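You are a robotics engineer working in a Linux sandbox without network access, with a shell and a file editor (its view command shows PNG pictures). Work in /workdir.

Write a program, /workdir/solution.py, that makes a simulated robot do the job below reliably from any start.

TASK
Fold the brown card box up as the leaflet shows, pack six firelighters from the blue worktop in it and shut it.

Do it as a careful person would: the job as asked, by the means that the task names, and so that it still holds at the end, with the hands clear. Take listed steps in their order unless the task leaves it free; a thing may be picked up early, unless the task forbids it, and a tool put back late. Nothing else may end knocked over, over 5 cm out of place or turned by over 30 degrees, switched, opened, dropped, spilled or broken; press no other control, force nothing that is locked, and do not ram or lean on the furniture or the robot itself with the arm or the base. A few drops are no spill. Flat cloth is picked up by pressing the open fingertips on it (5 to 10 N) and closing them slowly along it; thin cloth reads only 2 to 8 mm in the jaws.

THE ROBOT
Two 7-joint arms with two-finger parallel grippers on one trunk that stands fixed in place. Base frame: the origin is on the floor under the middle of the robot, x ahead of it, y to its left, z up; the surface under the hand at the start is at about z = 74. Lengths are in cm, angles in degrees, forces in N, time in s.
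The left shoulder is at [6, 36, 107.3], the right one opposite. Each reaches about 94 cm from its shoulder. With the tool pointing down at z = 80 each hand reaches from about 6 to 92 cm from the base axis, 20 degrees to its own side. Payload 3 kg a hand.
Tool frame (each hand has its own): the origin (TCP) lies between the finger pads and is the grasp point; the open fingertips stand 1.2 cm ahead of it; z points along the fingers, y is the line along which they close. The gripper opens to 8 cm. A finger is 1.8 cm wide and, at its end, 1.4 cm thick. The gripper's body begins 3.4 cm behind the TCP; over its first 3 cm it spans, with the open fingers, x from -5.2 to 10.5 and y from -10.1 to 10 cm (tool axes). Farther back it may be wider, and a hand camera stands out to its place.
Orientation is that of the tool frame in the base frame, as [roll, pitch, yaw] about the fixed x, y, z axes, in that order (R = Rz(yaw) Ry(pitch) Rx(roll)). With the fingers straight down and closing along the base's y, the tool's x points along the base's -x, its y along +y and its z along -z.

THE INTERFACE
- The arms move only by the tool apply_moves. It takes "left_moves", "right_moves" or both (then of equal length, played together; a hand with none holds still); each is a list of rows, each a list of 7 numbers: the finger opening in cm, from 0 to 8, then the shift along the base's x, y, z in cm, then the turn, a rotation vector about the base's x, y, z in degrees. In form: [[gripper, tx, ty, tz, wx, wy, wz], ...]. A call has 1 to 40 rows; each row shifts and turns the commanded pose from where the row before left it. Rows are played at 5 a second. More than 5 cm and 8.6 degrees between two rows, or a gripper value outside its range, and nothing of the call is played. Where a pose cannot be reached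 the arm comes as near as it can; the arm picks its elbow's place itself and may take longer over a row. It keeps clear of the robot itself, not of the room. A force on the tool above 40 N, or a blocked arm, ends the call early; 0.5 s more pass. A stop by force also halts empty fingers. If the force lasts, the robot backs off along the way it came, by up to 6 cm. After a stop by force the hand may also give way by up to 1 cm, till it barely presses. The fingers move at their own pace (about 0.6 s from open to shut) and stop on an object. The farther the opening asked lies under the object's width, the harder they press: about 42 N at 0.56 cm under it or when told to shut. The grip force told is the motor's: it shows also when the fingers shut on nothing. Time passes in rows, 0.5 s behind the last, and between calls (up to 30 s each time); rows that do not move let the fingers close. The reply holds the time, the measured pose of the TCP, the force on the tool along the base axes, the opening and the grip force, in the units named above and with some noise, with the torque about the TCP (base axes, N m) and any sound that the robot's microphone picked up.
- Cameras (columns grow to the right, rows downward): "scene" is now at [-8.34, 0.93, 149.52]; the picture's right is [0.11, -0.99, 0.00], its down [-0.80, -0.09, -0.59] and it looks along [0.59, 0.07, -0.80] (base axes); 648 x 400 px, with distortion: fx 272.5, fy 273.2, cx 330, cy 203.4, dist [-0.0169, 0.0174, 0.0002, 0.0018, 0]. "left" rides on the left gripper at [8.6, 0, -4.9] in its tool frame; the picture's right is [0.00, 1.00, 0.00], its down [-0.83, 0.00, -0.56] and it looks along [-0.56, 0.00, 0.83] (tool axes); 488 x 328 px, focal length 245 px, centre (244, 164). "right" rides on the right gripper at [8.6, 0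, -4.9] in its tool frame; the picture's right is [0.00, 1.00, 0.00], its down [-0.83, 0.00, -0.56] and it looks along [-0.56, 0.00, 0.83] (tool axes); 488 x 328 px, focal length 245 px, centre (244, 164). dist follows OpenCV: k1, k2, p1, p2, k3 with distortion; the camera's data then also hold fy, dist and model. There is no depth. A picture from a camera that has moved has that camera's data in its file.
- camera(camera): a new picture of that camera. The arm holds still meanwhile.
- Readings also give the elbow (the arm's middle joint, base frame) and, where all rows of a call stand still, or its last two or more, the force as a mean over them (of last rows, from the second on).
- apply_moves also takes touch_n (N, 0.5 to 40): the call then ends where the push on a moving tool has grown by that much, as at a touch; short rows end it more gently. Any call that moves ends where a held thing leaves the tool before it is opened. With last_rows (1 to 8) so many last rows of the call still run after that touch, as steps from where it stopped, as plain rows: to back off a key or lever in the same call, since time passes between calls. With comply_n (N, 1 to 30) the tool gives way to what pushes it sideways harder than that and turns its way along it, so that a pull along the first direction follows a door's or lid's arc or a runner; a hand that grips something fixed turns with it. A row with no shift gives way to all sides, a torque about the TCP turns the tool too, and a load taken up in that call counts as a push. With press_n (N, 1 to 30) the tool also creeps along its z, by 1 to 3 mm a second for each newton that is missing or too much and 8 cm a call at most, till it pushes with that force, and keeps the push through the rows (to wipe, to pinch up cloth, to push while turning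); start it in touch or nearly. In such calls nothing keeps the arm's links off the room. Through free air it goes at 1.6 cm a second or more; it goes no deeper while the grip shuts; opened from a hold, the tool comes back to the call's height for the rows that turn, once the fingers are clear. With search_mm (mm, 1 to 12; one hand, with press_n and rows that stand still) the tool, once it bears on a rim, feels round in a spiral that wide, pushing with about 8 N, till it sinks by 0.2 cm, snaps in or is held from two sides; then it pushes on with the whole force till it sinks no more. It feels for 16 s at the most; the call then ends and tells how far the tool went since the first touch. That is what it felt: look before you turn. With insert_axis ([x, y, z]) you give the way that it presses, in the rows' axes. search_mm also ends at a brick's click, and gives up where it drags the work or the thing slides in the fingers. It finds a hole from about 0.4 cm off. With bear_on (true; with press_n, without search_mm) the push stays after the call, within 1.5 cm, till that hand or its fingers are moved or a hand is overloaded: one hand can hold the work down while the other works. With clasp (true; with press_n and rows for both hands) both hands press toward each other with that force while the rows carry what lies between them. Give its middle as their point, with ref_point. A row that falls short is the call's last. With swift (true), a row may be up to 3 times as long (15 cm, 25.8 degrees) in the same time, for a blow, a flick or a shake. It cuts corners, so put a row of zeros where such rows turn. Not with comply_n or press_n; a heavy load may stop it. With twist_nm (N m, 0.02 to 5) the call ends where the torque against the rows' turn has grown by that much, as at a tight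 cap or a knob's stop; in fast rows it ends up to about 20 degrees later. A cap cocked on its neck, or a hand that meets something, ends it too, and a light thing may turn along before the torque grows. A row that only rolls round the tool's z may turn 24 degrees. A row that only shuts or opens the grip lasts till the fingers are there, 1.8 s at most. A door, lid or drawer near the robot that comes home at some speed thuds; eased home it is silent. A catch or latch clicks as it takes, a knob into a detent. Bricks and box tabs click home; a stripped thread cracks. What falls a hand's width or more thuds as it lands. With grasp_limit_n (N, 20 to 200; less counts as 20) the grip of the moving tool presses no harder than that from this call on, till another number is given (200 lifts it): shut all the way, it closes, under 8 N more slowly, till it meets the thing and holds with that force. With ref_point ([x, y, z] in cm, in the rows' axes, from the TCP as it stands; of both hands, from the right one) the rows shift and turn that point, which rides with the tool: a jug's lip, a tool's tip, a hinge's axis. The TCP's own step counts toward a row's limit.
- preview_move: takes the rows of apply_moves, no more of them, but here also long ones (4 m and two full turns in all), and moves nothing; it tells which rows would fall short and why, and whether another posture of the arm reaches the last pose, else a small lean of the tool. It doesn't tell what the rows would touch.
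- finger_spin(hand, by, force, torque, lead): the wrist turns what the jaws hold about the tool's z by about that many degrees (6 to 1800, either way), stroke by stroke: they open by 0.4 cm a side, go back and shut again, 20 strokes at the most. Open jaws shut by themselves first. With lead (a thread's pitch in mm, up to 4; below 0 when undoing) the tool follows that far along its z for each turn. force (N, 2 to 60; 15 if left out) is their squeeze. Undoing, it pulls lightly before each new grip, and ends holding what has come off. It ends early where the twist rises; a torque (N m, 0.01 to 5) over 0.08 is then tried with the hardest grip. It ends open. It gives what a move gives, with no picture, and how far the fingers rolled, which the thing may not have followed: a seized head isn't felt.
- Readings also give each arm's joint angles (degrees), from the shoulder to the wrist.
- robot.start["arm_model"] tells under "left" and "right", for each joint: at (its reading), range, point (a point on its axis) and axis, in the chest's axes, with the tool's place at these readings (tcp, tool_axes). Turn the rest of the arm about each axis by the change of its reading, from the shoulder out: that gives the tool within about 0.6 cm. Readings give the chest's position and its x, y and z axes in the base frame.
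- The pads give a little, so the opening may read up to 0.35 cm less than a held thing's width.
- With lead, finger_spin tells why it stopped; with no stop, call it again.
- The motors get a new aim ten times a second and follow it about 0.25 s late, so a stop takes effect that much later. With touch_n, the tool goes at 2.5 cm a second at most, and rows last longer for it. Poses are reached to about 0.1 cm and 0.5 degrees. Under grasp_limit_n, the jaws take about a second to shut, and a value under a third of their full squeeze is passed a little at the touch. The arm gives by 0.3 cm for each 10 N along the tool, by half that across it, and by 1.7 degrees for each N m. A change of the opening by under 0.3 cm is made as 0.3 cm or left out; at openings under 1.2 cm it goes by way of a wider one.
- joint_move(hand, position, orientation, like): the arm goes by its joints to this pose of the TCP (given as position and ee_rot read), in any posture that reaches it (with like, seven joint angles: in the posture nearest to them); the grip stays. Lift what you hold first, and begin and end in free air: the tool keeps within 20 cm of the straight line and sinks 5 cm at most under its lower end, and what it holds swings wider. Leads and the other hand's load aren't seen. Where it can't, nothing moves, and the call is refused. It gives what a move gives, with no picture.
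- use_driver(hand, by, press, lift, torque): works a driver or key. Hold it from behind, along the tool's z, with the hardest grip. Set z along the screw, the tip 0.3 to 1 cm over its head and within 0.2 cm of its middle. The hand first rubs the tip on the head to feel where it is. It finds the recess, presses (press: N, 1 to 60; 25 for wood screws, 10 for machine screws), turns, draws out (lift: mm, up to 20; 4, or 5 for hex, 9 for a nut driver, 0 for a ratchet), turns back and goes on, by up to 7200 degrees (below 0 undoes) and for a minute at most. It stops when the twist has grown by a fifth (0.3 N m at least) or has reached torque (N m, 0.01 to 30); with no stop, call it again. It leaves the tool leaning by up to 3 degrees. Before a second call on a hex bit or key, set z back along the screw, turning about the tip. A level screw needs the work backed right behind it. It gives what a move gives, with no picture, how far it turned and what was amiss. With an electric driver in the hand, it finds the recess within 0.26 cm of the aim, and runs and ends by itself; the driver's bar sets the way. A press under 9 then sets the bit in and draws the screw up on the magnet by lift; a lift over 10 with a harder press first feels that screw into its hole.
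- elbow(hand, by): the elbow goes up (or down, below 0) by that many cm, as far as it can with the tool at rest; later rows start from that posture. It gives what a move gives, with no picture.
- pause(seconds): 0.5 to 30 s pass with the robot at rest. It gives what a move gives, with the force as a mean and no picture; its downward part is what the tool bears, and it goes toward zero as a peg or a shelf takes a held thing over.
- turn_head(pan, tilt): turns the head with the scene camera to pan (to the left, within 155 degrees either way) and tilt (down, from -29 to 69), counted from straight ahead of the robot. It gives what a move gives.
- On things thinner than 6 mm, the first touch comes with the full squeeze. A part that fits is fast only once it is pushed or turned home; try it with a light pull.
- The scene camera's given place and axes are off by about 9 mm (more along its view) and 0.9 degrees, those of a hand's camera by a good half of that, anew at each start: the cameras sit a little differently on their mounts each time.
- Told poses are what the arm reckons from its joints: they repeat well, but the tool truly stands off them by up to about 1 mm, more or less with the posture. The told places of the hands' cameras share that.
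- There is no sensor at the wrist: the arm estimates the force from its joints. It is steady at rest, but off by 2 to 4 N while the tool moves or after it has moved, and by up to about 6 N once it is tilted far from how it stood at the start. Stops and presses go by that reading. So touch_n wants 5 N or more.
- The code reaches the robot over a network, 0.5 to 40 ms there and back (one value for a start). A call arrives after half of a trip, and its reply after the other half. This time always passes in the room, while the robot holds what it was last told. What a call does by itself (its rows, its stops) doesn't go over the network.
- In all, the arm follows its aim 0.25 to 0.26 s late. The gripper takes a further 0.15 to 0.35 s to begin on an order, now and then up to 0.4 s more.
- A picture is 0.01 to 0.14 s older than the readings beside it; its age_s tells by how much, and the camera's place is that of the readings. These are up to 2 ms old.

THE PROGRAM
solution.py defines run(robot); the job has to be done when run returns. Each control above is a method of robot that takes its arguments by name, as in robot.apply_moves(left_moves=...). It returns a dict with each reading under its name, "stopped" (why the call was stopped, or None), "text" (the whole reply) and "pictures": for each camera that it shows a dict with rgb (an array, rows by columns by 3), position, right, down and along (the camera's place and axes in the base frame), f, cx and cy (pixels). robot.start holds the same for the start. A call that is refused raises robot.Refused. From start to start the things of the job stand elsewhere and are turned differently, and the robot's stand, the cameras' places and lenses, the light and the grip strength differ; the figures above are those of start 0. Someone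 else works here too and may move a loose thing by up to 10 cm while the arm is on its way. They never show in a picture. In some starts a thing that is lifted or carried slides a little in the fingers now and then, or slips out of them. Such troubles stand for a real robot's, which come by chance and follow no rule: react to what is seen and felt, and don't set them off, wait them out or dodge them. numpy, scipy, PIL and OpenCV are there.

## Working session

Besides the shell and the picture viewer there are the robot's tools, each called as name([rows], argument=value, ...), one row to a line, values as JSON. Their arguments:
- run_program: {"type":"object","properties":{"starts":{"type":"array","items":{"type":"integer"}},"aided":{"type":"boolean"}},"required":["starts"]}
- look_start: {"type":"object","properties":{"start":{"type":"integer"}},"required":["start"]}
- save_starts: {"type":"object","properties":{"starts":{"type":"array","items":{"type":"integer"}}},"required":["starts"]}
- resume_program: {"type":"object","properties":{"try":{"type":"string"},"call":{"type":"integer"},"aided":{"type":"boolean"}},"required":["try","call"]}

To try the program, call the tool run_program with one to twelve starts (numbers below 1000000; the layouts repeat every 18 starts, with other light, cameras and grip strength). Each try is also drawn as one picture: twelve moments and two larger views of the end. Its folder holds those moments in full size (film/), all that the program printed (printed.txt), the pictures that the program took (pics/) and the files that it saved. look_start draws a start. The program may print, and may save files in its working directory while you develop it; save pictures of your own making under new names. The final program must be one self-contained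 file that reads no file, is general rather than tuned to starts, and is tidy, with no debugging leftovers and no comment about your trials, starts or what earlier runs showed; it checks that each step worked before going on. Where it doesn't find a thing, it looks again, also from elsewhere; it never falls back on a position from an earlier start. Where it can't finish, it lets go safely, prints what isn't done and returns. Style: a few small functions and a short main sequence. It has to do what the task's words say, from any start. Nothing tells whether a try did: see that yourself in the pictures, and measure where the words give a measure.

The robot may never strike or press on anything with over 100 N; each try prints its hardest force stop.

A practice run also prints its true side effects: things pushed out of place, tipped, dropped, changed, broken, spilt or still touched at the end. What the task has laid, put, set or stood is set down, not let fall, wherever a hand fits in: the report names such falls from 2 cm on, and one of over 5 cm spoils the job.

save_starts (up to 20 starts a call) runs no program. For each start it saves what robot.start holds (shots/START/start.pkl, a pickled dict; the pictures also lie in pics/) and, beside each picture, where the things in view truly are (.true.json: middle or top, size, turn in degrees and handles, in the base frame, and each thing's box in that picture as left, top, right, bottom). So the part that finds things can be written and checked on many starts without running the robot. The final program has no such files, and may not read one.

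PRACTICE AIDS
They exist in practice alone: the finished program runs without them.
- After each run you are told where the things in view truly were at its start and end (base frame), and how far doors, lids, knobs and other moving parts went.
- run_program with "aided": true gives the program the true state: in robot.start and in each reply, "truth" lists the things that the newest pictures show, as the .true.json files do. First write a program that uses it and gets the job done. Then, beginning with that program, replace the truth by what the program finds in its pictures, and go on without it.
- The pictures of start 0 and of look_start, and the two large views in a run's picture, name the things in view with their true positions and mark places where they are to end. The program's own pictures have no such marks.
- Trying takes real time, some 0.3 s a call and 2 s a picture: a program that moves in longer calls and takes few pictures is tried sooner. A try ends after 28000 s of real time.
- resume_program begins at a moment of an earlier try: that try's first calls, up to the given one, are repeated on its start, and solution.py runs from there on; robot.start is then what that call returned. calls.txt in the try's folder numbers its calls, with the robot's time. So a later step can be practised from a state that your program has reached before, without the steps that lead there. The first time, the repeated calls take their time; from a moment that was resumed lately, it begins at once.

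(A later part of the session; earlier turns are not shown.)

```bash
cd /workdir && cat src/p2_vision.py
```

```text
# ---------------------------------------------------------------- the box

def mirrored(half):
    return half + [(u, -v) for u, v in reversed(half)]


def panels():
    """Name: (parent, a point of the crease, outward direction, outline in the flat blank)."""
    table = {
        "base": (None, (0, 0), 0, mirrored([(-7.16, 9.15), (7.17, 9.15)])),
        "front": ("base", (-7.16, 0), 180, mirrored([(-11.06, 9.15), (-7.16, 9.15)])),
        "top": ("front", (-11.06, 0), 180, mirrored([(-11.71, 8.7), (-11.06, 8.7)])),
        "inner": ("top", (-11.71, 0), 180, mirrored([(-15.3, 8.7), (-11.71, 8.7)])),
        "back": ("base", (7.17, 0), 0, mirrored([(7.17, 9.15), (11.1, 9.15)])),
        "lid": ("back", (11.05, 0), 0, mirrored([(11.05, 8.75), (24.39, 8.75)])),
        "flap": ("lid", (24.39, 0), 0, mirrored([(24.39, 8.15), (27.43, 7.05)])),
    }
    for side, s in SIGN.items():
        for name, parent, (u, v), outward, outline in (
            (" side", "base", (0, 9.15), 90,
             [(-6.83, 9.15), (6.83, 9.15), (6.83, 13.05), (-6.83, 13.05)]),
            (" front ear", side + " side", (-6.83, 11), 180,
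             [(-6.83, 9.4), (-6.83, 12.85), (-9.7, 12.85), (-11.75, 11.9), (-11.75, 9.4)]),
            (" back ear", side + " side", (6.83, 11), 0,
             [(6.83, 9.4), (6.83, 12.85), (9.55, 12.85), (11.55, 11.8), (11.55, 9.4)]),
            (" wing", "lid", (19.5, 8.7), 90,
             [(11.8, 8.7), (12.6, 10.1), (13.8, 11.1), (15.3, 11.7), (22.5, 11.7), (23.7, 8.7)]),
            (" tab", "inner", (0, 0), 0, [(-15.6, 3.2), (-15.6, 6.7), (-15.3, 6.7), (-15.3, 3.2)]),
        ):
            table[side + name] = (parent, (u, s * v), s * outward, [(a, s * b) for a, b in outline])
    return table


PANELS = panels()
SLABS = {name: np.array([(u, v, z) for z in (0, CARD) for u, v in panel[3]])
         for name, panel in PANELS.items()}
FOLDS = [name for name in PANELS if name != "base" and "tab" not in name]


def placings(box):
    """Every panel's turn and shift, for a box given by x, y, yaw and its fold angles."""
    placed = {None: (rz(box["yaw"]).as_matrix(), np.array([box["x"], box["y"], TABLE]))}
    for name, (parent, hinge, outward, _) in PANELS.items():
        axis = np.array([sin(outward), -cos(outward), 0])
        fold = cv2.Rodrigues(axis * np.radians(box.get(name, 0)))[0]
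        pivot = np.array([*hinge, CARD / 2])
        turn, shift = placed[parent]
        placed[name] = turn @ fold, shift + turn @ (pivot - fold @ pivot)
    return placed


def corners(box):
    placed = placings(box)
    return [SLABS[name] @ placed[name][0].T + placed[name][1] for name in PANELS]


# ---------------------------------------------------------------- pictures

def thick(mask, size):
    """What is left of a mask without its slivers."""
    return cv2.erode(mask.astype("u1"), np.ones((size, size))) > 0


class View:
    """One picture. The mount is how far its camera sits off the place that is told."""

    def __init__(self, camera, picture, mount, edge):
        self.camera, self.picture, self.mount, self.edge = camera, picture, mount, edge
        rgb = picture["rgb"] if camera == "scene" else picture["rgb"][:224]   # not the fingers
        rgb = cv2.GaussianBlur(rgb.astype("f4"), (0, 0), 0.7)
        hue = (rgb[..., 0] - rgb[..., 2]) / (rgb.sum(2) + 20)
        worktop = np.median(rgb[hue < np.percentile(hue, 12)], axis=0)
        rgb *= worktop.mean() / worktop
        self.warmth = rgb[..., 0] - rgb[..., 2]
        self.hue = self.warmth / (rgb.sum(2) + 20)   # grey 0.08, card 0.23, firelighter 0.33
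        self.blue = (self.hue < 0.04) & (rgb.sum(2) > 0.4 * worktop.sum())
        self.brown = self.hue > 0.15
        self.card = self.brown & thick(~thick(self.hue > 0.29, 3), 7) & self.nearer(edge + DEPTH)

    def nearer(self, x):
        """The pixels whose rays reach the height of the worktop before they get to x."""
        told, (rows, columns) = self.picture, np.indices(self.hue.shape)
        rays = np.dstack([columns - told["cx"], rows - told["cy"], 0 * rows + told["f"]])
        rays = rays @ np.array([told["right"], told["down"], told["along"]])
        eye = told["position"]
        return rays[..., 0] * (eye[2] - TABLE) < -rays[..., 2] * (x - eye[0])

    def project(self, points, mount=None):
        told, mount = self.picture, self.mount if mount is None else mount
        axes = np.array([told["right"], told["down"], told["along"]], float)
        local = (points - np.array(told["position"])) @ axes.T - mount[:3]
        local = local @ cv2.Rodrigues(np.radians(mount[3:]))[0]
        flat = local[..., :2] / np.maximum(local[..., 2:], 1)
        k1, k2, p1, p2, _ = told.get("dist", [0] * 5)
        r2 = np.minimum((flat ** 2).sum(-1, keepdims=True), 4)
        flat = flat * (1 + k1 * r2 + k2 * r2 ** 2 + 2 * flat @ [[p2], [p1]]) + r2 * [p2, p1]
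        return flat * [told["f"], told.get("fy", told["f"])] + [told["cx"], told["cy"]]

    def read(self, image, pixels):
        pixels = pixels.astype("f4")
        return cv2.remap(image.astype("f4"), pixels[..., 0], pixels[..., 1], cv2.INTER_LINEAR)

    def plan(self, xs, ys, height):
        """The pixels of a level grid."""
        return self.project(np.stack(np.meshgrid(xs, ys, TABLE + height, indexing="ij"), -1)[:, :, 0])

    def draw(self, solids):
        mask = np.zeros(self.hue.shape, "u1")
        for solid in solids:
            hull = cv2.convexHull((self.project(solid) * 16).astype("i4"))
            cv2.fillConvexPoly(mask, hull, 1, shift=4)
        return mask > 0

    def misfit(self, solids):
        """The pixels that gainsay the solids' being there."""
        return np.where(self.draw(solids), ~self.brown, self.card)

    def shows(self, solids):
        drawn = self.draw(solids)
        wrong = thick(self.misfit(solids), 5) & ~thick(~drawn, 21)
        return wrong.sum() < 0.004 * drawn.sum()

    def outline(self, solids):
        """Points on the outer rim of the solids: pairs of corners, shares and normals."""
        pairs, shares, first = [], [], 0
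        pixels = self.project(np.concatenate(solids))
        for solid in solids:
            hull = first + cv2.convexHull(pixels[first:first + len(solid)].astype("f4"),
                                          returnPoints=False)[:, 0]
            for a, b in zip(hull, np.roll(hull, -1)):
                n = int(min(np.linalg.norm(pixels[b] - pixels[a]), 600) / 4)
                pairs += [(a, b)] * n
                shares += [(i + 0.5) / n for i in range(n)]
            first += len(solid)
        pairs, shares = np.array(pairs, int).reshape(-1, 2), np.array(shares)[:, None]
        along = pixels[pairs[:, 1]] - pixels[pairs[:, 0]]
        normals = along[:, ::-1] * [1, -1] / np.linalg.norm(along, axis=1, keepdims=True)
        points = pixels[pairs[:, 0]] + shares * along
        beyond = points[:, None] + normals[:, None] * [[2], [4]]
        free = self.read(self.draw(solids), beyond).max(1) < 0.1
        return pairs[free], shares[free], normals[free], points[free]

    def rim(self, points, normals, reach):
        """How far along each normal brown gives way to something else, and whether it does."""
        steps = np.arange(-reach - 2, reach + 2.1, 0.5)
        lines = points[:, None] + normals[:, None] * steps[:, None]
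        warmth, hue = self.read(self.warmth, lines), self.read(self.hue, lines)
        inside = self.read(np.ones_like(self.hue), lines).min(1) > 0.99
        drop = (hue[:, :-8] - hue[:, 8:]) * (hue[:, :-8] > 0.15) * (hue[:, 8:] < 0.13)
        rows, best = np.arange(len(points)), (drop * (1 - 0.02 * abs(steps[4:-4]))).argmax(1)
        found = inside & (drop[rows, best] > 0.09)
        around = warmth[rows[:, None], best[:, None] + np.arange(9)]
        high, low = around[:, :1], around[:, -1:]
        share = np.clip((around - low) / np.maximum(high - low, 1), 0, 1).sum(1)
        return steps[best] + 0.5 * (share - 0.5), found

    def firelighters(self):
        """The middles of the bright orange rings between the worktop's edge and the leaflet."""
        xs, ys = self.edge + np.arange(-3, DEPTH + 3, 0.1), np.arange(-68, 68, 0.1)
        pixels = self.plan(xs, ys, 2.7)
        r = 0.1 * np.hypot(*np.mgrid[-29:30, -29:30])
        face, around = (r > 0.9) & (r < 2.2), (r > 2.35) & (r < 2.9)

        def mean(image, ring):
            return cv2.filter2D(self.read(image, pixels), -1, ring / ring.sum())

        score = mean(self.warmth, face) - mean(self.warmth, around)
        peaks = (score == cv2.dilate(score, np.ones((55, 55)))) & (mean(self.hue, r < 1.7) > 0.27)
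        return [np.array([xs[i], ys[j]]) for i, j in np.argwhere(peaks & (score > 13))
                if xs[i] < self.edge + DEPTH]

    def edges(self):
        """Where the worktop begins, seen from the robot, along a number of lines."""
        xs = np.arange(17, 45, 0.05)
        pixels = self.plan(xs, np.arange(-40, 41), 0)
        blue = self.read(self.blue, pixels) > 0.5
        bare = self.read(~self.brown, pixels) > 0.99
        return [xs[i] for j, i in enumerate(np.argmax(blue, axis=0))
                if i > 20 and bare[i - 20:i, j].all() and blue[i:i + 30, j].all()]


def search(views, box, steps):
    """Change the box's numbers, one at a time and ever finer, till it covers what is seen."""
    def cost(trial):
        solids = corners(trial)
        return (sum(view.misfit(solids).sum() for view in views)
                + sum(30 * abs(trial[name] - box[name]) / step for name, step in steps.items()))

    best = box
    for share in (1, 1, 0.4, 0.4, 0.15):
        for name, step in steps.items():
            values = best[name] + share * step * np.arange(-3, 4)
            best = min(({**best, name: value} for value in values
                        if name not in FOLDS or -20 <= value <= 135), key=cost)
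    return best


def refine(views, box, spread, mounts=(), reaches=(6, 3, 2)):
    """Fit the box, and the mounts of the named cameras, to the rims in the views.

    The spread tells which of the box's numbers are free, and how far off each may be.
    """
    names = list(spread)
    cameras = {view.camera: view.mount for view in views if view.camera in mounts}
    guess = np.concatenate([[box[name] for name in names], *cameras.values()])
    scale = np.concatenate([list(spread.values()), np.ones(6 * len(cameras))])

    def unpack(values):
        return ({**box, **dict(zip(names, values))},
                dict(zip(cameras, values[len(names):].reshape(-1, 6))))

    def misses(values):
        trial, moved = unpack(values)
        points, found = np.concatenate(corners(trial)), []
        for view, (pairs, shares, normals, seen) in zip(views, rims):
            spots = points[pairs[:, 0]] * (1 - shares) + points[pairs[:, 1]] * shares
            found.append(((view.project(spots, moved.get(view.camera)) - seen) * normals).sum(1))
        return np.concatenate([*found, (values - guess) / scale])

    values = guess
    for reach in reaches:
        rims, solids = [], corners(unpack(values)[0])
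        for view in views:
            pairs, shares, normals, points = view.outline(solids)
            offsets, found = view.rim(points, normals, reach)
            seen = points + normals * offsets[:, None]
            rims.append((pairs[found], shares[found], normals[found], seen[found]))
        values = least_squares(misses, values, loss="cauchy", f_scale=reach / 3,
                               x_scale=scale, max_nfev=12).x
        for camera, mount in unpack(values)[1].items():
            cameras[camera][:] = mount
    return unpack(values)[0]


PLACE = {"x": 4, "y": 4, "yaw": 10}


def locate(view, box):
    """Search for the box all over the worktop, turned any way."""
    starts = ({**box, "x": 48, "y": 0, "yaw": yaw} for yaw in range(0, 360, 60))
    return min((search([view], start, PLACE) for start in starts),
               key=lambda found: view.misfit(corners(found)).sum())


class Job:
    """What is known of the box and the worktop, and the looks that keep it up to date."""

    def __init__(self, robot):
        self.arms, self.edge, self.scene = Arms(robot), np.inf, None
        self.flat_card = CARD   # what the right jaws read on it
        self.mounts = {camera: np.zeros(6) for camera in ("scene", *HANDS)}
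        self.box = dict.fromkeys([*PLACE, *FOLDS], 0.0)

    @property
    def frame(self):
        return Frame(*(self.box[name] for name in PLACE))

    def spot(self, panel, u, v, z, **angles):
        """Where a point of the flat blank lies in the box's frame, with these folds changed."""
        turn, shift = placings({**self.box, **dict.fromkeys(PLACE, 0), **angles})[panel]
        return turn @ (u, v, z) + shift - (0, 0, TABLE)

    def view(self, camera):
        picture = self.arms.call("camera", camera=camera)["pictures"][camera]
        return View(camera, picture, self.mounts[camera], self.edge)

    def overview(self):
        self.arms.rest()
        self.scene = self.view("scene")

    def side_views(self, forward=0, height=101):
        """Look at the box with both hands, from its left and right."""
        x, y, _ = self.frame(6, 0, 0)
        x, y = np.clip(x, 43, 60) + forward, np.clip(y, -14, 14)
        self.arms.travel({hand: put([x, y + 19 * s, height], down(90 * s), 8)
                          for hand, s in SIGN.items()})
        return [self.view(hand) for hand in HANDS]

    def survey(self):
        """Find the flat blank, tune the cameras on it and measure the worktop's edge."""
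        for forward in (0, 4, -1):
            for mount in self.mounts.values():
                mount[:] = 0
            self.overview()
            self.box = locate(self.scene, self.box)
            views, middle = self.side_views(forward, 104), self.frame(6, 0, 0)
            for hand, s in SIGN.items():
                self.arms.rest()
                for azimuth, distance, tilt, shift in ((75, 36, 10, 2), (100, 36, 0, -14),
                                                       (120, 30, 34, -3), (185, 38, 0, 3)):
                    turn = rz(azimuth * s) * ry(-tilt) * down(0)
                    target = (np.clip(middle[0], 52, 56) + shift, s * max(s * middle[1], 0), TABLE)
                    eye = target - distance * turn.apply([-0.65, 0, 0.76])
                    self.arms.travel({hand: put(eye, turn, 8, (8.6, 0, -4.9))})
                    views.append(self.view(hand))
            self.overview()
            self.box = refine([self.scene, *views], self.box, PLACE, self.mounts, (16, 10, 6, 3, 2))
            edges = [x for view in views for x in view.edges()]
            if len(edges) > 5 and all(view.shows(corners(self.box)) for view in views):
                self.edge = np.median(edges)
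                return
        raise Failed("the flat blank was not found")

    def look(self, folds=()):
        """Measure the box anew, and above all the folds that have been worked on."""
        for forward, height in ((0, 101), (5, 106), (-1, 110)):
            self.overview()
            self.box = search([self.scene], self.box, PLACE)
            views = [self.scene, *self.side_views(forward, height)]
            self.box = search(views, self.box,
                              {**dict.fromkeys(folds, 25), "x": 0.5, "y": 0.5, "yaw": 1.5})
            spread = {name: 5 if name in folds else 0.5 for name in FOLDS}
            self.box = refine(views, self.box, {**spread, **PLACE})
            if all(view.shows(corners(self.box)) for view in views):
                return self.arms.rest()
            self.box, folds = locate(self.scene, self.box), FOLDS
        raise Failed("the box could not be made out")

    def approach(self, goals):
        """Bring hands near the box, and see that the box has stayed where it was."""
        self.arms.travel(goals)
        if thick(self.scene.card & self.view("scene").blue, 3).sum() > 20:
            raise Failed("the box has been moved")
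```

```bash
cd /workdir && cat src/p3_steps.py
```

```text
def attempt(job, what, action, done, expected=(), where=None, tries=3):
    """Repeat an action, with the box where it needs it, till a look shows that it is done."""
    for _ in range(tries):
        if done():
            return
        if where:
            place(job, *where)
        try:
            action()
            job.box.update(expected)
        except Failed as trouble:
            print(f"{what}: {trouble}")
            job.arms.let_go()
        job.look(list(expected))
    if not done():
        raise Failed(f"{what} did not succeed")


# ---------------------------------------------------------------- moving the box about

class Crease(Frame):
    """Stands under a crease of the flat blank: y points out over its flap, z up."""

    def __init__(self, frame, name, offset=(0, 0), camera=None):
        _, hinge, outward, outline = PANELS[name]
        super().__init__(*frame(*np.add(hinge, offset), 0)[:2], frame.yaw + outward - 90)
        self.length = max(np.subtract(outline, hinge) @ unit(outward))
        self.flip = rz(0 if camera is None else camera - outward - 90)

    def pose(self, y, z, roll, opening, part=(0, 0, 0)):
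        position, turn, _ = self.put((0, y, z), rx(roll) * down(180), opening, part)
        return position, turn * self.flip, opening

    def grasp(self, angle, r, opening, lift=0):
        """The jaws on both faces of the flap, when that stands at the angle."""
        return self.pose(r * cos(angle), CARD / 2 + lift + r * sin(angle), angle - 90, opening)


def route(job, goal, most):
    """Frames toward the goal. A large turn is made where there is room, and ends the route."""
    start, turn = job.frame, wrap(goal.yaw - job.box["yaw"])
    if abs(turn) > 130:   # by way of the lid pointing ahead
        turn = wrap(goal.yaw) - wrap(start.yaw)
    hub = np.array([np.clip(job.edge + 19, 48, 56), 0, TABLE])
    stops = [(start(6, 0, 0), 0)]
    if abs(turn) > 12:
        stops += [(hub, 0), (hub, turn if abs(turn) < 130 else turn / 2)]
    if abs(turn) < most:
        stops.append((goal(6, 0, 0), turn))
    frames = []
    for (a, turn_a), (b, turn_b) in zip(stops, stops[1:]):
        for t in np.linspace(0, 1, 2 + int(np.linalg.norm(b - a) / 2 + abs(turn_b - turn_a) / 5)):
            yaw = start.yaw + turn_a + t * (turn_b - turn_a)
            frames.append(Frame(*(a + t * (b - a))[:2] - 6 * unit(yaw), yaw))
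    return frames


def strain(hand, way):
    """How badly a way suits a hand."""
    twists = np.array([twist(hand, pose[0], lean_and_azimuth(pose[1])[1]) for pose in way])
    wrists = [position - turn.apply([0, 0, 21]) for position, turn, _ in way]
    reaches = np.array([np.linalg.norm(from_shoulder(hand, wrist)) for wrist in wrists])
    return abs(twists - 135).max() + 8 * max(abs(reaches - 52).max() - 12, 0)


def drag(job, frames):
    """Take the flat blank along under the fingertips of both hands, set on a diagonal."""
    def ways_on(diagonal):
        return {hand: [frame.put((*(7.2, 0) + 13.2 * s * unit(diagonal), CARD), down(110 * s - yaw),
                                 0, (0, 0, TIP)) for frame in frames] for hand, s in SIGN.items()}

    def cost(diagonal):
        return sum(strain(*way) for way in ways_on(diagonal).items()) - 60 * sin(yaw + diagonal)

    arms, yaw = job.arms, (frames[0].yaw + frames[-1].yaw) / 2
    ways = ways_on(min((d for d in (30, 150, 210, 330) if sin(yaw + d) > 0.45), key=cost))
    job.approach({hand: raised(way[0], 9) for hand, way in ways.items()})
    arms.go({hand: [raised(way[0], 0.4)] for hand, way in ways.items()}, 3)
    arms.work({hand: [raised(way[0], 0.4)] * 6 for hand, way in ways.items()}, press_n=7)
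    arms.aim = {hand: way[0] for hand, way in ways.items()}
    arms.work(ways, 0.5, 1.5, press_n=7)
    arms.move({hand: [raised(way[-1], z) for z in (1, 9)] for hand, way in ways.items()}, 2)


def steer(job, frames, sides):
    """Take the box along by the rim of a raised side, with the fingers above any contents."""
    def way(side, camera, r=4.25, opening=0, lift=0.15):
        return [Crease(frame, side, camera=camera).grasp(job.box[side], r, opening, lift)
                for frame in frames]

    arms = job.arms
    hand, *hold = min(((hand, side, camera) for hand in HANDS for side in sides
                       for camera in (0, 180)), key=lambda k: strain(k[0], way(*k[1:])))
    job.approach({hand: way(*hold, 10, 4)[0]})
    arms.go({hand: way(*hold, 4.25, 4, 0)[:1]}, 2)
    arms.pinch(hand, 30)
    arms.work({hand: way(*hold) + way(*hold, lift=0)[-1:]}, 2.5, 6)
    arms.grip(hand, 3)
    arms.go({hand: way(*hold, 10, 3)[-1:]})


def place(job, goal, within):
    """Bring the box to the goal frame, as near along x as is asked."""
    def there():
        x, y, _ = abs(job.frame(6, 0, 0) - goal(6, 0, 0))
        return x < within and y < 2 and abs(wrap(goal.yaw - job.box["yaw"])) < 2.5

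    def carry():
        sides = [name for name in ("left side", "right side") if job.box[name] > 50]
        frames = route(job, goal, 130 if sides else 30)
        steer(job, frames, sides) if sides else drag(job, frames)
        job.box.update(zip(PLACE, (*frames[-1].origin[:2], frames[-1].yaw)))

    attempt(job, "moving the box", carry, there, tries=10)


def at_edge(job, name, y=0):
    """The place at which the flap stands out over the worktop's front edge."""
    _, hinge, outward, _ = PANELS[name]
    x = job.edge - 2.8 + Crease(job.frame, name).length
    return Frame(*(x, y) - rz(180 - outward).apply([*hinge, 0])[:2], 180 - outward), 0.4


def in_middle(job, yaw=-90):
    """The place at which both hands can work on the box."""
    return Frame(max(job.edge + 14, 45), -6 * sin(yaw), yaw), 1.5


def hold_down(job, hand, u, v, azimuth, force=20, lean=0):
    height = CARD + 0.4 + FINGER * sin(lean)
    pose = job.frame.put((u, v, height), rx(-lean) * down(azimuth), 0, (0, 0, TIP))
    job.approach({hand: raised(pose, 9)})
    job.arms.go({hand: [pose]}, 3)
    job.arms.press(hand, force, bear_on=True)


# ---------------------------------------------------------------- folding

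def scoop(job, hand, crease):
    """Hook an overhanging flap from below and take it by its faces; tell how far out."""
    arms, lean, lap, opening = job.arms, 19, 1.5, 5.4
    pin = crease.length - lap / sin(lean) - 0.5

    def tip(z):
        return crease.pose(pin + z * sin(lean) / cos(lean), 0.2 + z, -lean, opening,
                           (0, -opening / 2, TIP))

    job.approach({hand: tip(10)})
    arms.go({hand: [tip(2.3)]}, 2)
    arms.work({hand: [tip(0)]}, 0.5)
    arms.grip(hand, 0, 6, grasp_limit_n=20)
    r = crease.length - lap + TIP
    crease.origin[:2] += (arms.aim[hand][0] - crease.grasp(90 - lean, r, 0)[0])[:2]
    for _ in range(3):
        if not arms.move({hand: [crease.grasp(90 - lean, r, 0, 0.4)]}, 0.15):
            break
    arms.pinch(hand, 200)
    return r


def curl(job, name):
    """Bend a flap up at the worktop's edge. It springs back to about 68 degrees."""
    arms, crease = job.arms, Crease(job.frame, name)
    r = scoop(job, "right", crease)
    arms.work({"right": [crease.grasp(a, r, 0, 0.4) for a in np.linspace(78, 120, 7)]}, turn=3)
    arms.wait(6)
    arms.work({"right": [crease.grasp(a, r, 0, lift)
                         for a, lift in ((105, 0.3), (90, 0.2), (76, 0.1))]}, turn=4)
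    arms.grip("right", 3)
    arms.go({"right": [crease.grasp(76, 10, 3)]})


def raise_flap(job, name):
    attempt(job, f"raising the {name}", lambda: curl(job, name),
            lambda: job.box[name] > 55, {name: 68}, at_edge(job, name))


def overbend(job, hand, crease, start, end, r):
    """Push a raised flap far over with the shut fingers, so that it stays upright."""
    def tip(angle):
        return crease.pose(r * cos(angle) + CARD / 2 * sin(angle),
                           CARD / 2 * (1 - cos(angle)) + r * sin(angle), 0, 0, (0, -FINGER, TIP))

    arms = job.arms
    beside = crease.pose(crease.length * max(cos(start), 0) + 1.2,
                         min(r, crease.length * sin(start) - 0.6), 0, 0, (0, -FINGER, TIP))
    arms.travel({hand: raised(beside, 7)})
    arms.go({hand: [beside]}, 2)
    unloaded = arms.force(hand)
    arms.work({hand: [tip(a) for a in np.linspace(max(start, 75), 140, 8)]}, 0.5)
    for angle in np.linspace(147, end, int((end - 143) / 4)):
        arms.work({hand: [tip(angle)]})
        if np.linalg.norm(arms.force(hand) - unloaded) > 16:
            break
    arms.wait(7)
    arms.work({hand: [tip(a) for a in np.linspace(135, 85, 6)]}, 0.7)
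    arms.go({hand: [crease.moved(tip(85), 0, 0.5, 6)]}, 2)


def fold_sides(job):
    def square_up(name):
        hold_down(job, "right", 18, 0, 0)
        overbend(job, "left", Crease(job.frame, name, (2, 0), 180), job.box[name], 175, 3.2)

    for name in ("left side", "right side"):
        raise_flap(job, name)
    for name in ("left side", "right side"):
        ears = {name.replace("side", end + " ear"): -15 for end in ("front", "back")}
        attempt(job, f"squaring the {name}", lambda: square_up(name),
                lambda: job.box[name] > 82, {name: 88, **ears}, in_middle(job))


def swing_ear(job, side, end):
    """Take an ear by its faces and swing it far in, while the other hand holds the blank."""
    arms, frame, name = job.arms, job.frame, f"{side} {end} ear"
    s, e, hand = SIGN[side], 1 if end == "back" else -1, "right" if end == "back" else "left"

    def grasp(angle, opening, z=3.15):
        along = np.array([e * cos(angle), -s * sin(angle), 0])
        return frame.put((e * 6.83, s * 9.2, z) + 3.3 * along, down(heading(along)), opening)

    hold_down(job, OTHER[hand], *((-14, -5 * s, 180) if end == "back" else (20, 0, 0)), force=15)
    start = max(job.box[name], 0)
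    arms.travel({hand: grasp(start, 4, 10)})
    arms.go({hand: [grasp(start, 4)]}, 2)
    arms.pinch(hand, 25)
    arms.work({hand: [grasp(a, 0) for a in np.linspace(start, 142, 12)]}, turn=6)
    arms.wait(6)
    arms.work({hand: [grasp(a, 0) for a in np.linspace(142, 85, 6)]}, turn=6)
    arms.grip(hand, 2.5)
    arms.go({hand: [grasp(85, 2.5, 10)]})


def fold_ears(job):
    for end in ("front", "back"):
        for side in HANDS:
            name = f"{side} {end} ear"
            attempt(job, f"folding the {name}", lambda: swing_ear(job, side, end),
                    lambda: job.box[name] > 65, {name: 82}, in_middle(job))


def lift_front(job):
    """Take the end of the front wall's strip and lift it, while the left hand holds a side."""
    arms, crease = job.arms, Crease(job.frame, "inner", (0, -7.4))
    r = scoop(job, "right", crease)
    job.flat_card = arms.width("right")
    side = Crease(job.frame, "left side", (2.5, 0), 0)
    arms.travel({"left": side.grasp(89, 10, 4.5)})
    arms.go({"left": [side.grasp(89, 3, 4.5)]}, 2)
    arms.pinch("left", 200)
    arms.work({"left": [side.grasp(89, 2.8, 0)]})

    def lifted(wall, r=r, opening=0):
        pose = crease.grasp(71 + 0.57 * wall, r, opening, 0.4 * (1 - wall / 180))
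        return crease.moved(pose, 0, -4.5 * (1 - cos(wall)), 4.5 * sin(wall))

    arms.work({"right": [lifted(wall) for wall in np.linspace(7, 55, 8)]}, 0.4, 3)
    arms.wait(6)
    arms.work({"right": [lifted(wall) for wall in (45, 38, 32)]}, 0.5, 3)
    arms.grip("right", 3)
    arms.go({"right": [lifted(32, 9, 3)]})
    arms.grip("left", 4.5)
    arms.go({"left": [side.grasp(89, 10, 4.5)]})


def break_top(job):
    """Clamp the strip across its last crease and bend the stiff crease next to it."""
    arms, frame, wall = job.arms, job.frame, np.clip(job.box["front"], 22, 26)

    def clamp(rise, angle, r, opening=0):
        crease = job.spot("front", -11.06, 0, CARD / 2, front=wall + rise)
        return frame.put(crease, ry(angle - 90) * down(-90), opening, (0, 0, TIP + r))

    job.approach({"right": clamp(0, 66, 7, 3.2)})
    for r in (-0.3, -0.6):
        arms.grip("right", 3.2)
        arms.work({"right": [clamp(0, 66, r, 3.2)]}, 1.5)
        arms.pinch("right", 200, most=1)
        if arms.width("right") > job.flat_card + 0.03:
            break
    arms.work({"right": [clamp(rise, angle, r) for rise, angle in
                         ((0, 80), (0, 92), (2, 105), (4, 118))]}, 0.4, 4)
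    arms.wait(6)
    arms.work({"right": [clamp(2, 90, r)]}, 0.4, 4)
    arms.grip("right", 3)
    arms.go({"right": [clamp(2, 90, 6, 3)]})


def astride(job, z, width, opening=None):
    """The right hand with one finger behind the front wall and the other in the tray."""
    return job.frame.put((-7.31, -7, z), down(-90), width if opening is None else opening,
                         (0, width / 2, TIP))


def squeeze(job, *steps):
    """Springy card that gives in the jaws stops a move, which then has to be made again."""
    for step in steps:
        for _ in range(4):
            if not job.arms.move({"right": [astride(job, *step)]}, 0.2, grasp_limit_n=20):
                break


def on_strip(job, front, top, inner, r, opening=3.6):
    """The right hand's leading fingertip on the inner wall, r from its crease."""
    over = front + top + inner > 180   # from there on the fingertip's other edge bears
    point = job.spot("inner", -11.71 - max(r - FINGER * over, 0), -7, 0,
                     front=front, top=top, inner=inner)
    return job.frame.put(point, down(-90), opening, (0, -opening / 2 - FINGER * (not over), TIP))


def push_strip(job, *stages):
    """Hold the blank down and push the front wall's strip through stages of on_strip."""
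    arms, start = job.arms, [job.box[name] for name in ("front", "top", "inner")]
    stages = np.maximum([(*start, stages[0][3]), *stages], (*start, 0))
    hold_down(job, "left", 20, -5, 0, lean=12)
    before = job.frame.moved(on_strip(job, *stages[0]),
                             -2.5 * sin(sum(start)), 0, max(-2.5 * cos(sum(start)), 0))
    arms.travel({"right": raised(before, 7)})
    arms.go({"right": [before]}, 2)
    for first, last in zip(stages, stages[1:]):
        arms.work({"right": [on_strip(job, *stage) for stage in np.linspace(first, last, 6)]}, 0.4)


def stand_front(job):
    arms = job.arms
    push_strip(job, (84, 45, 28, 0.4))
    arms.wait(6)
    arms.work({"right": [job.frame.moved(arms.aim["right"], -4.5, 0, 0)]}, 0.5)
    arms.go({"right": [raised(arms.aim["right"], 7)]}, 3)


def roll_over(job):
    """Roll the inner wall over the ears, till the other finger is behind the front wall."""
    arms = job.arms
    push_strip(job, (58, 53, 34, 2.7), (84, 60, 40, 2.8), (87, 72, 50, 3.1))
    rolled = {**job.box, "top": 72, "inner": 50}
    if search([job.view("right")], rolled, {"front": 20})["front"] < 65:
        raise Failed("the wall did not come up")
    arms.move({"right": [on_strip(job, 90, 80, 58, 3.1, 2.4)]}, 0.2, grasp_limit_n=20)
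    arms.go({"left": [raised(arms.aim["left"], 8)]})
    squeeze(job, (3, 1.95), (2.85, 1.5))
    arms.wait(5)
    squeeze(job, (1.7, 2.1))


def lock_front(job):
    """Squeeze the two walls together and press on their top till the tabs click home."""
    arms = job.arms
    if job.box["top"] + job.box["inner"] < 130:
        roll_over(job)
    else:
        job.approach({"right": astride(job, 10, 5)})
    squeeze(job, (0.55, 2.8), (0.55, 2.2), (0.55, 1.6), (0.55, 0.95, 0))
    arms.pinch("right", 200, 0.6, 1.6)
    on_top = job.frame.put((-5.9, 7, 4.9), down(90), 0, (0, 0, TIP))
    arms.travel({"left": raised(on_top, 7)})
    arms.go({"left": [on_top]}, 2)
    for force in (20, 28, 28):
        arms.press("left", force, bear_on=True)
        for opening in (1.2, 0, 1.05):
            if arms.clicks < 2:
                arms.grip("right", opening, 5, grasp_limit_n=20)
        if arms.clicks >= 2:
            break
    arms.grip("right", 3)
    arms.wait(5)
    arms.move({"left": [raised(on_top, z) for z in (0, 7)]}, 1)
    arms.go({"right": [astride(job, 9, 0.95, 3)]}, 3)


def fold_front(job):
    attempt(job, "lifting the front wall", lambda: lift_front(job),
            lambda: job.box["front"] > 15, {"front": 26, "inner": 28}, at_edge(job, "inner", 7))
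    attempt(job, "breaking the wall's top", lambda: break_top(job),
            lambda: job.box["top"] + job.box["inner"] > 45, {"front": 24, "top": 30, "inner": 26})
    attempt(job, "standing the front wall up", lambda: stand_front(job),
            lambda: job.box["front"] > 35, {"front": 46, "top": 36, "inner": 24})
    locked = {"front": 89, "top": 89, "inner": 90, "left front ear": 90, "right front ear": 90}
    attempt(job, "locking the front wall", lambda: lock_front(job),
            lambda: job.arms.clicks >= 2 and job.box["front"] > 80, locked)
    job.box.update(locked)


def fold_wings(job):
    def square_up(name):
        hold_down(job, "left", -1, 0, 180)
        overbend(job, "right", Crease(job.frame, name, (0.5, 0), 0), job.box[name], 163, 2.3)

    for name in ("left wing", "flap", "right wing"):
        raise_flap(job, name)
    for name in ("left wing", "right wing"):
        attempt(job, f"squaring the {name}", lambda: square_up(name),
                lambda: job.box[name] > 88, {name: 94}, in_middle(job))


def behind_lid(job, back, lid, camera, off=0):
    """The shut fingers, leaning by 50 degrees, against the outside of the lid."""
    beyond = 1.54 * (back + lid < 40)   # a low lid lies with its end on the fingers' side
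    point = job.spot("lid", 22.85 + beyond, 0, -off, back=back, lid=lid)
    side = HALF_FINGER * -cos(camera) * (1 if back + lid < 130 else -1)
    return job.frame.put(point, ry(50) * down(camera), 0, (side, 0, TIP - beyond))


def push_back(job):
    """Lift the lid by a wing, then push it upright from behind, which bends the back wall."""
    arms, frame = job.arms, job.frame

    def wing(back, opening=0, d=2.2):
        point = job.spot("lid", 21.05, 8.7, CARD / 2 + d, back=back, lid=0)
        return frame.put(point, ry(-0.55 * back) * down(0), opening)

    hold_down(job, "left", -4.6, 0, 180, 15)
    if job.box["back"] < 12:
        arms.travel({"right": wing(0, 4, 9)})
        arms.go({"right": [wing(0, 4)]}, 2)
        arms.pinch("right", 20)
        arms.work({"right": [wing(back) for back in range(5, 41, 5)]}, 1, 4)
        arms.wait(4)
        arms.work({"right": [wing(back) for back in (35, 30, 25, 22)]}, 1, 4)
        arms.grip("right", 3)
        arms.go({"right": [wing(22, 3, 8)]})
    low = behind_lid(job, 12, 0, 180)
    arms.travel({"right": frame.moved(low, 6, 0, 10)})
    arms.go({"right": [frame.moved(low, 4, 0, 0)]}, 2)
    arms.work({"right": [behind_lid(job, back, 0, 180) for back in np.linspace(12, 92, 14)]}, 1)
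    arms.wait(7)
    arms.work({"right": [behind_lid(job, back, 0, 180) for back in range(80, 39, -10)]}, 1.5)
    arms.go({"right": [frame.moved(arms.aim["right"], 6, 0, 3)]}, 3)


def raise_back(job):
    attempt(job, "raising the back wall", lambda: push_back(job),
            lambda: job.box["back"] > 30, {"back": 42, "lid": 6}, in_middle(job))
```

```bash
cd /workdir && cat src/p4_main.py; cat dev/hooks.py
```

```text
# ---------------------------------------------------------------- the firelighters

SLOTS = [(u, v) for u in (2.75, -2.3) for v in (5.1, 0, -5.1)]


def find_firelighters(job):
    """All six, from the head's camera and, if need be, from the hands' too."""
    for forward in (0, 10, -1):
        job.overview()
        found = job.scene.firelighters()
        for view in job.side_views(forward, 110) if len(found) < 6 else ():
            found += [seen for seen in view.firelighters() if room(seen, found) > 3]
        if len(found) == 6:
            job.arms.rest()
            return found
    raise Failed("not all six firelighters are in sight")


def room(point, others):
    """The distance to the nearest of the others."""
    return min((np.linalg.norm(np.subtract(point[:2], other[:2])) for other in others), default=99)


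def fetch(job, hand, spot, others, azimuth):
    """Take a firelighter, after a close look, with the fingers clear of the others."""
    def clearance(azimuth):
        return min(room(spot + side * unit(azimuth + 90), others) for side in (-4.2, 4.2))

    arms = job.arms
    azimuth = max(azimuth + np.array([0, 15, -15, 30, -30, 45, -45, 60, -60, 75, -75, 90]),
                  key=lambda a: min(clearance(a), 4.5))
    arms.travel({hand: put([*spot, TABLE + 12], down(azimuth), 7)})
    near = [seen for seen in job.view(hand).firelighters() if room(seen, [spot]) < 2]
    if not near:
        raise Failed("a firelighter is no longer where it was")
    arms.go({hand: [put([*near[0], TABLE + 6], down(azimuth), 7)]})
    arms.work({hand: [put([*near[0], TABLE + 2.3], down(azimuth), 7)]}, 1, touch_n=10)
    arms.pinch(hand, 20, 4, 4.9)


def deliver(job, hand, stops, azimuth, lift, floor=0):
    """Carry the firelighter low along the stops and set it down at the last."""
    arms = job.arms
    start, turn = arms.pose(hand)
    way = [put([*stop[:2], TABLE + 2.3 + lift], down(azimuth), 0) for stop in stops]
    arms.work({hand: [(start + (0, 0, lift), turn, 0), *way]}, 2.5)
    arms.move({hand: [put([*stops[-1][:2], TABLE + 2.3 + floor], down(azimuth), 0)]}, 0.5, touch_n=7)
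    arms.take_stock(hand)
    arms.grip(hand, 5.1)
    arms.go({hand: [put([*stops[-1][:2], TABLE + 8], down(azimuth), 5.1)]}, 2)


def shift_all(job, what, misplaced, move):
    """Move firelighters one by one till none is misplaced."""
    for _ in range(14):
        found = find_firelighters(job)
        wrong = [spot for spot in found if misplaced(spot)]
        if not wrong:
            return
        spot = min(wrong, key=lambda spot: abs(spot[1]))
        try:
            move("left" if spot[1] > 0 else "right", spot,
                 [other for other in found if other is not spot])
        except Failed as trouble:
            print(f"{what}: {trouble}")
            job.arms.let_go()
    raise Failed(f"{what} did not succeed")


def clear_space(job):
    def park(hand, spot, others):
        bays = [(max(job.edge + 10, 36) + 8 * i, y * SIGN[hand]) for y in (44, 52) for i in range(4)]
        fetch(job, hand, spot, others, 180)
        deliver(job, hand, [max(bays, key=lambda bay: min(room(bay, others), 7.5))], 180, 3.2)

    shift_all(job, "clearing the worktop", lambda spot: abs(spot[1]) < 41, park)
    job.look()


def pack(job):
    def slots():
        return [job.frame(u, v, 0) for u, v in SLOTS]

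    def put_in(hand, spot, others):
        job.look()
        s, free = SIGN[hand], [slot for slot in slots() if room(slot, others) > 3]
        slot = max(free, key=lambda slot: s * slot[1])
        fetch(job, hand, spot, others, 135 * s)
        stops = [slot + (0, 14 * s, 0), slot] if room(spot, [slot]) > 14 else [slot]
        deliver(job, hand, stops, job.box["yaw"] + 135 * s, 4.8, CARD)

    place(job, *in_middle(job, 0))
    shift_all(job, "packing", lambda spot: room(spot, slots()) > 1.2, put_in)


# ---------------------------------------------------------------- shutting

def close_lid(job):
    """Push the lid over against a stop at the front wall, tuck the flap in and press it home."""
    arms, frame = job.arms, job.frame

    def front(point, lean=52, off=0):
        return frame.put(point, ry(-lean) * down(0), 0, (HALF_FINGER, 0, TIP + off))

    def on_flap(lid, flap, lean=52, r=1.8, off=0):
        return front(job.spot("flap", 24.39 + r, 0, 0, back=90, lid=lid, flap=flap), lean, off)

    def on_corner(lid, du=0, dz=0):
        """Open fingers astride the rear top corner: one behind the wall, one on the lid."""
        return frame.put((7.35 + du, 0, 3 + dz), ry(101 - lid) * down(90), 6, (0, 3, TIP))

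    job.approach({"left": front((-10, 0, 11))})
    arms.go({"left": [front((-10, 0, 3.3))]}, 3)
    arms.work({"left": [front((-7.35, 0, 3.3))]}, 1)
    behind = behind_lid(job, 42, 0, 0, 3)
    arms.travel({"right": frame.moved(behind, 6, 0, 10)})
    arms.go({"right": [frame.moved(behind, 4, 0, 2), behind]}, 2)
    arms.work({"right": [behind_lid(job, back, 0, 0) for back in range(40, 89, 8)]}, 1)
    arms.work({"right": [behind_lid(job, np.interp(lid, (20, 48, 67), (86, 84, 86)), lid, 0)
                         for lid in range(11, 68, 4)]}, 0.7, 4)
    arms.work({"left": [front((-10, 0, 3.3)), on_flap(63, 68, off=3)]}, 2)
    arms.work({"left": [on_flap(63, 68), on_flap(65, 76)]}, 0.5)
    arms.work({"right": [behind_lid(job, 86, 67, 0, 2)]}, 1.5)
    arms.work({"right": [frame.moved(arms.aim["right"], 12, 0, 3), on_corner(62, 6, 6),
                         on_corner(62, 1.5, 1)]}, 2)
    arms.work({"right": [on_corner(62, 0.7), on_corner(64)]}, 0.4)
    for lid, flap, lean, r in ((67, 82, 48, 2), (70, 92, 45, 2), (73, 102, 42, 2),
                               (76, 103, 40, 2), (79, 102, 38, 1.5), (82, 101, 36, 1)):
        arms.work({"left": [on_flap(lid, flap, lean, r)], "right": [on_corner(lid)]}, 0.25, 2)
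    arms.work({"left": [frame.moved(arms.aim["left"], -2, 0, 0.6)]}, 0.25)
    arms.work({"left": [frame.moved(arms.aim["left"], -8, 0, 6)]}, 3)
    arms.work({"right": [on_corner(lid) for lid in (86, 90)]}, 0.25, 2)
    arms.wait(8)
    arms.work({"right": [on_corner(90, 0.6, 1)]}, 0.3)
    arms.go({"right": [on_corner(90, 0.6, 13)]}, 2)


def shut(job):
    attempt(job, "shutting the lid", lambda: close_lid(job),
            lambda: job.box["back"] > 82 and job.box["back"] + job.box["lid"] > 175,
            {"back": 88, "lid": 92}, in_middle(job))


# ---------------------------------------------------------------- the job

STEPS = (
    ("find the blank", Job.survey),
    ("clear a space", clear_space),
    ("fold up the sides", fold_sides),
    ("fold in the ears", fold_ears),
    ("roll the front wall into its slots", fold_front),
    ("fold the lid's wings and flap", fold_wings),
    ("raise the back wall", raise_back),
    ("pack the firelighters", pack),
    ("shut the lid", shut),
)


def run(robot):
    job = Job(robot)
    for number, (_, step) in enumerate(STEPS):
        try:
            step(job)
        except Failed as trouble:
            print(f"Stopped: {trouble}. Not done:", "; ".join(name for name, _ in STEPS[number:]))
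            try:
                job.arms.let_go()
            except Failed as trouble:
                print(f"The hands could not be cleared: {trouble}")
            return
    print("The box is folded, packed and shut.")


# ================================================================ dev hooks (never in the final file)
import json, sys, pickle, traceback
np.set_printoptions(precision=2, suppress=True, linewidth=200)
LOG = open("log.txt", "w")
def log(*a): print(*a, file=LOG, flush=True)
_print = print
def print(*a, **k):
    if "file" not in k: _print("PRINT", D.n, *a, file=LOG, flush=True)
    _print(*a, **k)
SHORT = {"front wall": "front", "wall top": "top", "inner wall": "inner", "back wall": "back", "lid flap": "flap",
         "left lid wing": "left wing", "right lid wing": "right wing"}
def abbr(k): return k.replace("left ", "L").replace("right ", "R").replace("front ear", "fe").replace("back ear", "be").replace("wing", "w").replace("side", "s")
class D: n = 0; A = {}; live = {}; box = None; discs = []; job = None; shown = {}
def angles(A): return " ".join("%s:%d" % (abbr(k), round(v)) for k, v in A.items())
_call = Arms.call
def call(self, control, **kw):
    D.n += 1
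    r = _call(self, control, **kw)
    T = r.get("truth", [])
    D.live = {SHORT.get(t["name"][15:], t["name"][15:]): t["now"] for t in T if "now" in t}
    D.A.update(D.live)
    for t in T:
        if t["name"] == "brown card box": D.box = (*t["centre"], t["yaw"] + 90)
    D.discs = [t["centre"] for t in T if t["name"] == "firelighter"]
    extra = [l for l in r.get("text", "").split("\n") if l and not l.startswith(("time_s", "left_", "right_", "chest", "head pan", "left joints allow", "right joints allow", "stops so far", "taken"))]
    f = sys._getframe(1); names = []
    while f and len(names) < 9:
        names.append("%s:%d" % (f.f_code.co_name, f.f_lineno)); f = f.f_back
    names = [n for n in names if n.split(":")[0] not in ("move", "work", "grip", "go", "call", "<lambda>", "attempt", "wait", "look_", "view")]
    if extra: log("  TEXT", D.n, names[:2], " | ".join(extra)[:200])
    for h in HANDS:
        q = r.get(h + "_joint angles", [0] * 7)
        if control == "apply_moves" and h + "_moves" in kw and abs(q[2]) > 90: log("  POSTURE", D.n, names[0], h, np.round(q).astype(int), self.pose(h)[0].round())
    if control == "joint_move": log("  JOINT", D.n, kw["hand"])
    if control in ("apply_moves", "pause") and not names[0].startswith("travel"):
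        changed = {k: v for k, v in D.live.items() if abs(v - D.shown.get(k, 0)) > 1.5}; D.shown.update(changed)
        hands = [h for h in HANDS if h + "_moves" in kw] or HANDS
        log("   .", D.n, names[0], *["%s g%.2f F%s" % (h[0], self.width(h), self.force(h).round().astype(int)) for h in hands], np.array(D.box or []), angles(changed))
    return r
Arms.call = call
def compare(job, tag):
    b = job.box
    err = np.array([b["x"] - D.box[0], b["y"] - D.box[1], wrap(b["yaw"] - D.box[3])]) if D.box else None
    log(tag, D.n, "t=%d" % job.arms.reply["time_s"], np.array([b["x"], b["y"], wrap(b["yaw"])]).round(1), "err", err,
        " ".join("%s:%d/%d" % (abbr(k), round(b[k]), round(D.A.get(k, 0))) for k in FOLDS if abs(b[k]) > 3 or abs(D.A.get(k, 0)) > 3))
    with open("states.txt", "a") as f:
        f.write(json.dumps(dict(n=D.n, step=D.step, box={k: float(v) for k, v in b.items()}, edge=float(job.edge or 0), clicks=job.arms.clicks, flat=job.flat_card,
                                mounts={k: v.tolist() for k, v in job.mounts.items()})) + "\n")
_look = Job.look
def look_(self, *a):
    try: _look(self, *a)
    finally: compare(self, "LOOK")
Job.look = look_
_shows = View.shows
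def shows(self, solids):
    ok = _shows(self, solids)
    if not ok:
        log("  BADVIEW", D.n, self.camera); im = self.picture["rgb"][:self.hue.shape[0], :, ::-1].copy()
        im[self.misfit(solids)] = (0, 0, 255); cv2.imwrite("bad_%d_%s.png" % (D.n, self.camera), im)
    return ok
View.shows = shows
_search = search
def search(views, box, steps):
    if len(views) == 3 and SAVE: pickle.dump(([(v.camera, v.picture, v.mount) for v in views], box, steps, dict(D.A), D.box), open("look_%04d.pkl" % D.n, "wb"))
    found = _search(views, box, steps)
    if len(views) == 1 and views[0].camera != "scene": log("  HANDLOOK", D.n, {k: round(found[k]) for k in steps})
    return found
_attempt = attempt
def attempt(job, what, action, *a, **k):
    def act():
        log("DO", what, D.n); action()
    return _attempt(job, what, act, *a, **k)
def wrapped(i, name, step):
    def go(job):
        global LAST
        D.step = i; t0 = job.arms.robot.start["time_s"]
        RESUME = min(RESUMES, key=lambda r: abs(r["t"] - t0)) if t0 > 0 else None
        if RESUME: LAST = RESUME.get("last", LAST)
        if RESUME and i == RESUME["step"]:
            job.box, job.edge, job.arms.clicks, D.n = RESUME["box"], RESUME["edge"], RESUME["clicks"], RESUME["n"]
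            job.mounts = {k: np.array(v) for k, v in RESUME["mounts"].items()}; job.flat_card = RESUME.get("flat", 0.23); job.overview()
            if i >= 5: job.box.update({"front": 89, "top": 89, "inner": 90, "left front ear": 90, "right front ear": 90})
        if (RESUME and i < RESUME["step"]) or i > LAST: return
        log("STEP", i, name, D.n)
        try: step(job)
        except Failed: raise
        except Exception: log(traceback.format_exc()); raise
        D.step = i + 1; compare(job, "END")
        if i == 0: log("edge", job.edge, job.mounts)
    return name, go
STEPS = [wrapped(i, *s) for i, s in enumerate(STEPS)]
```

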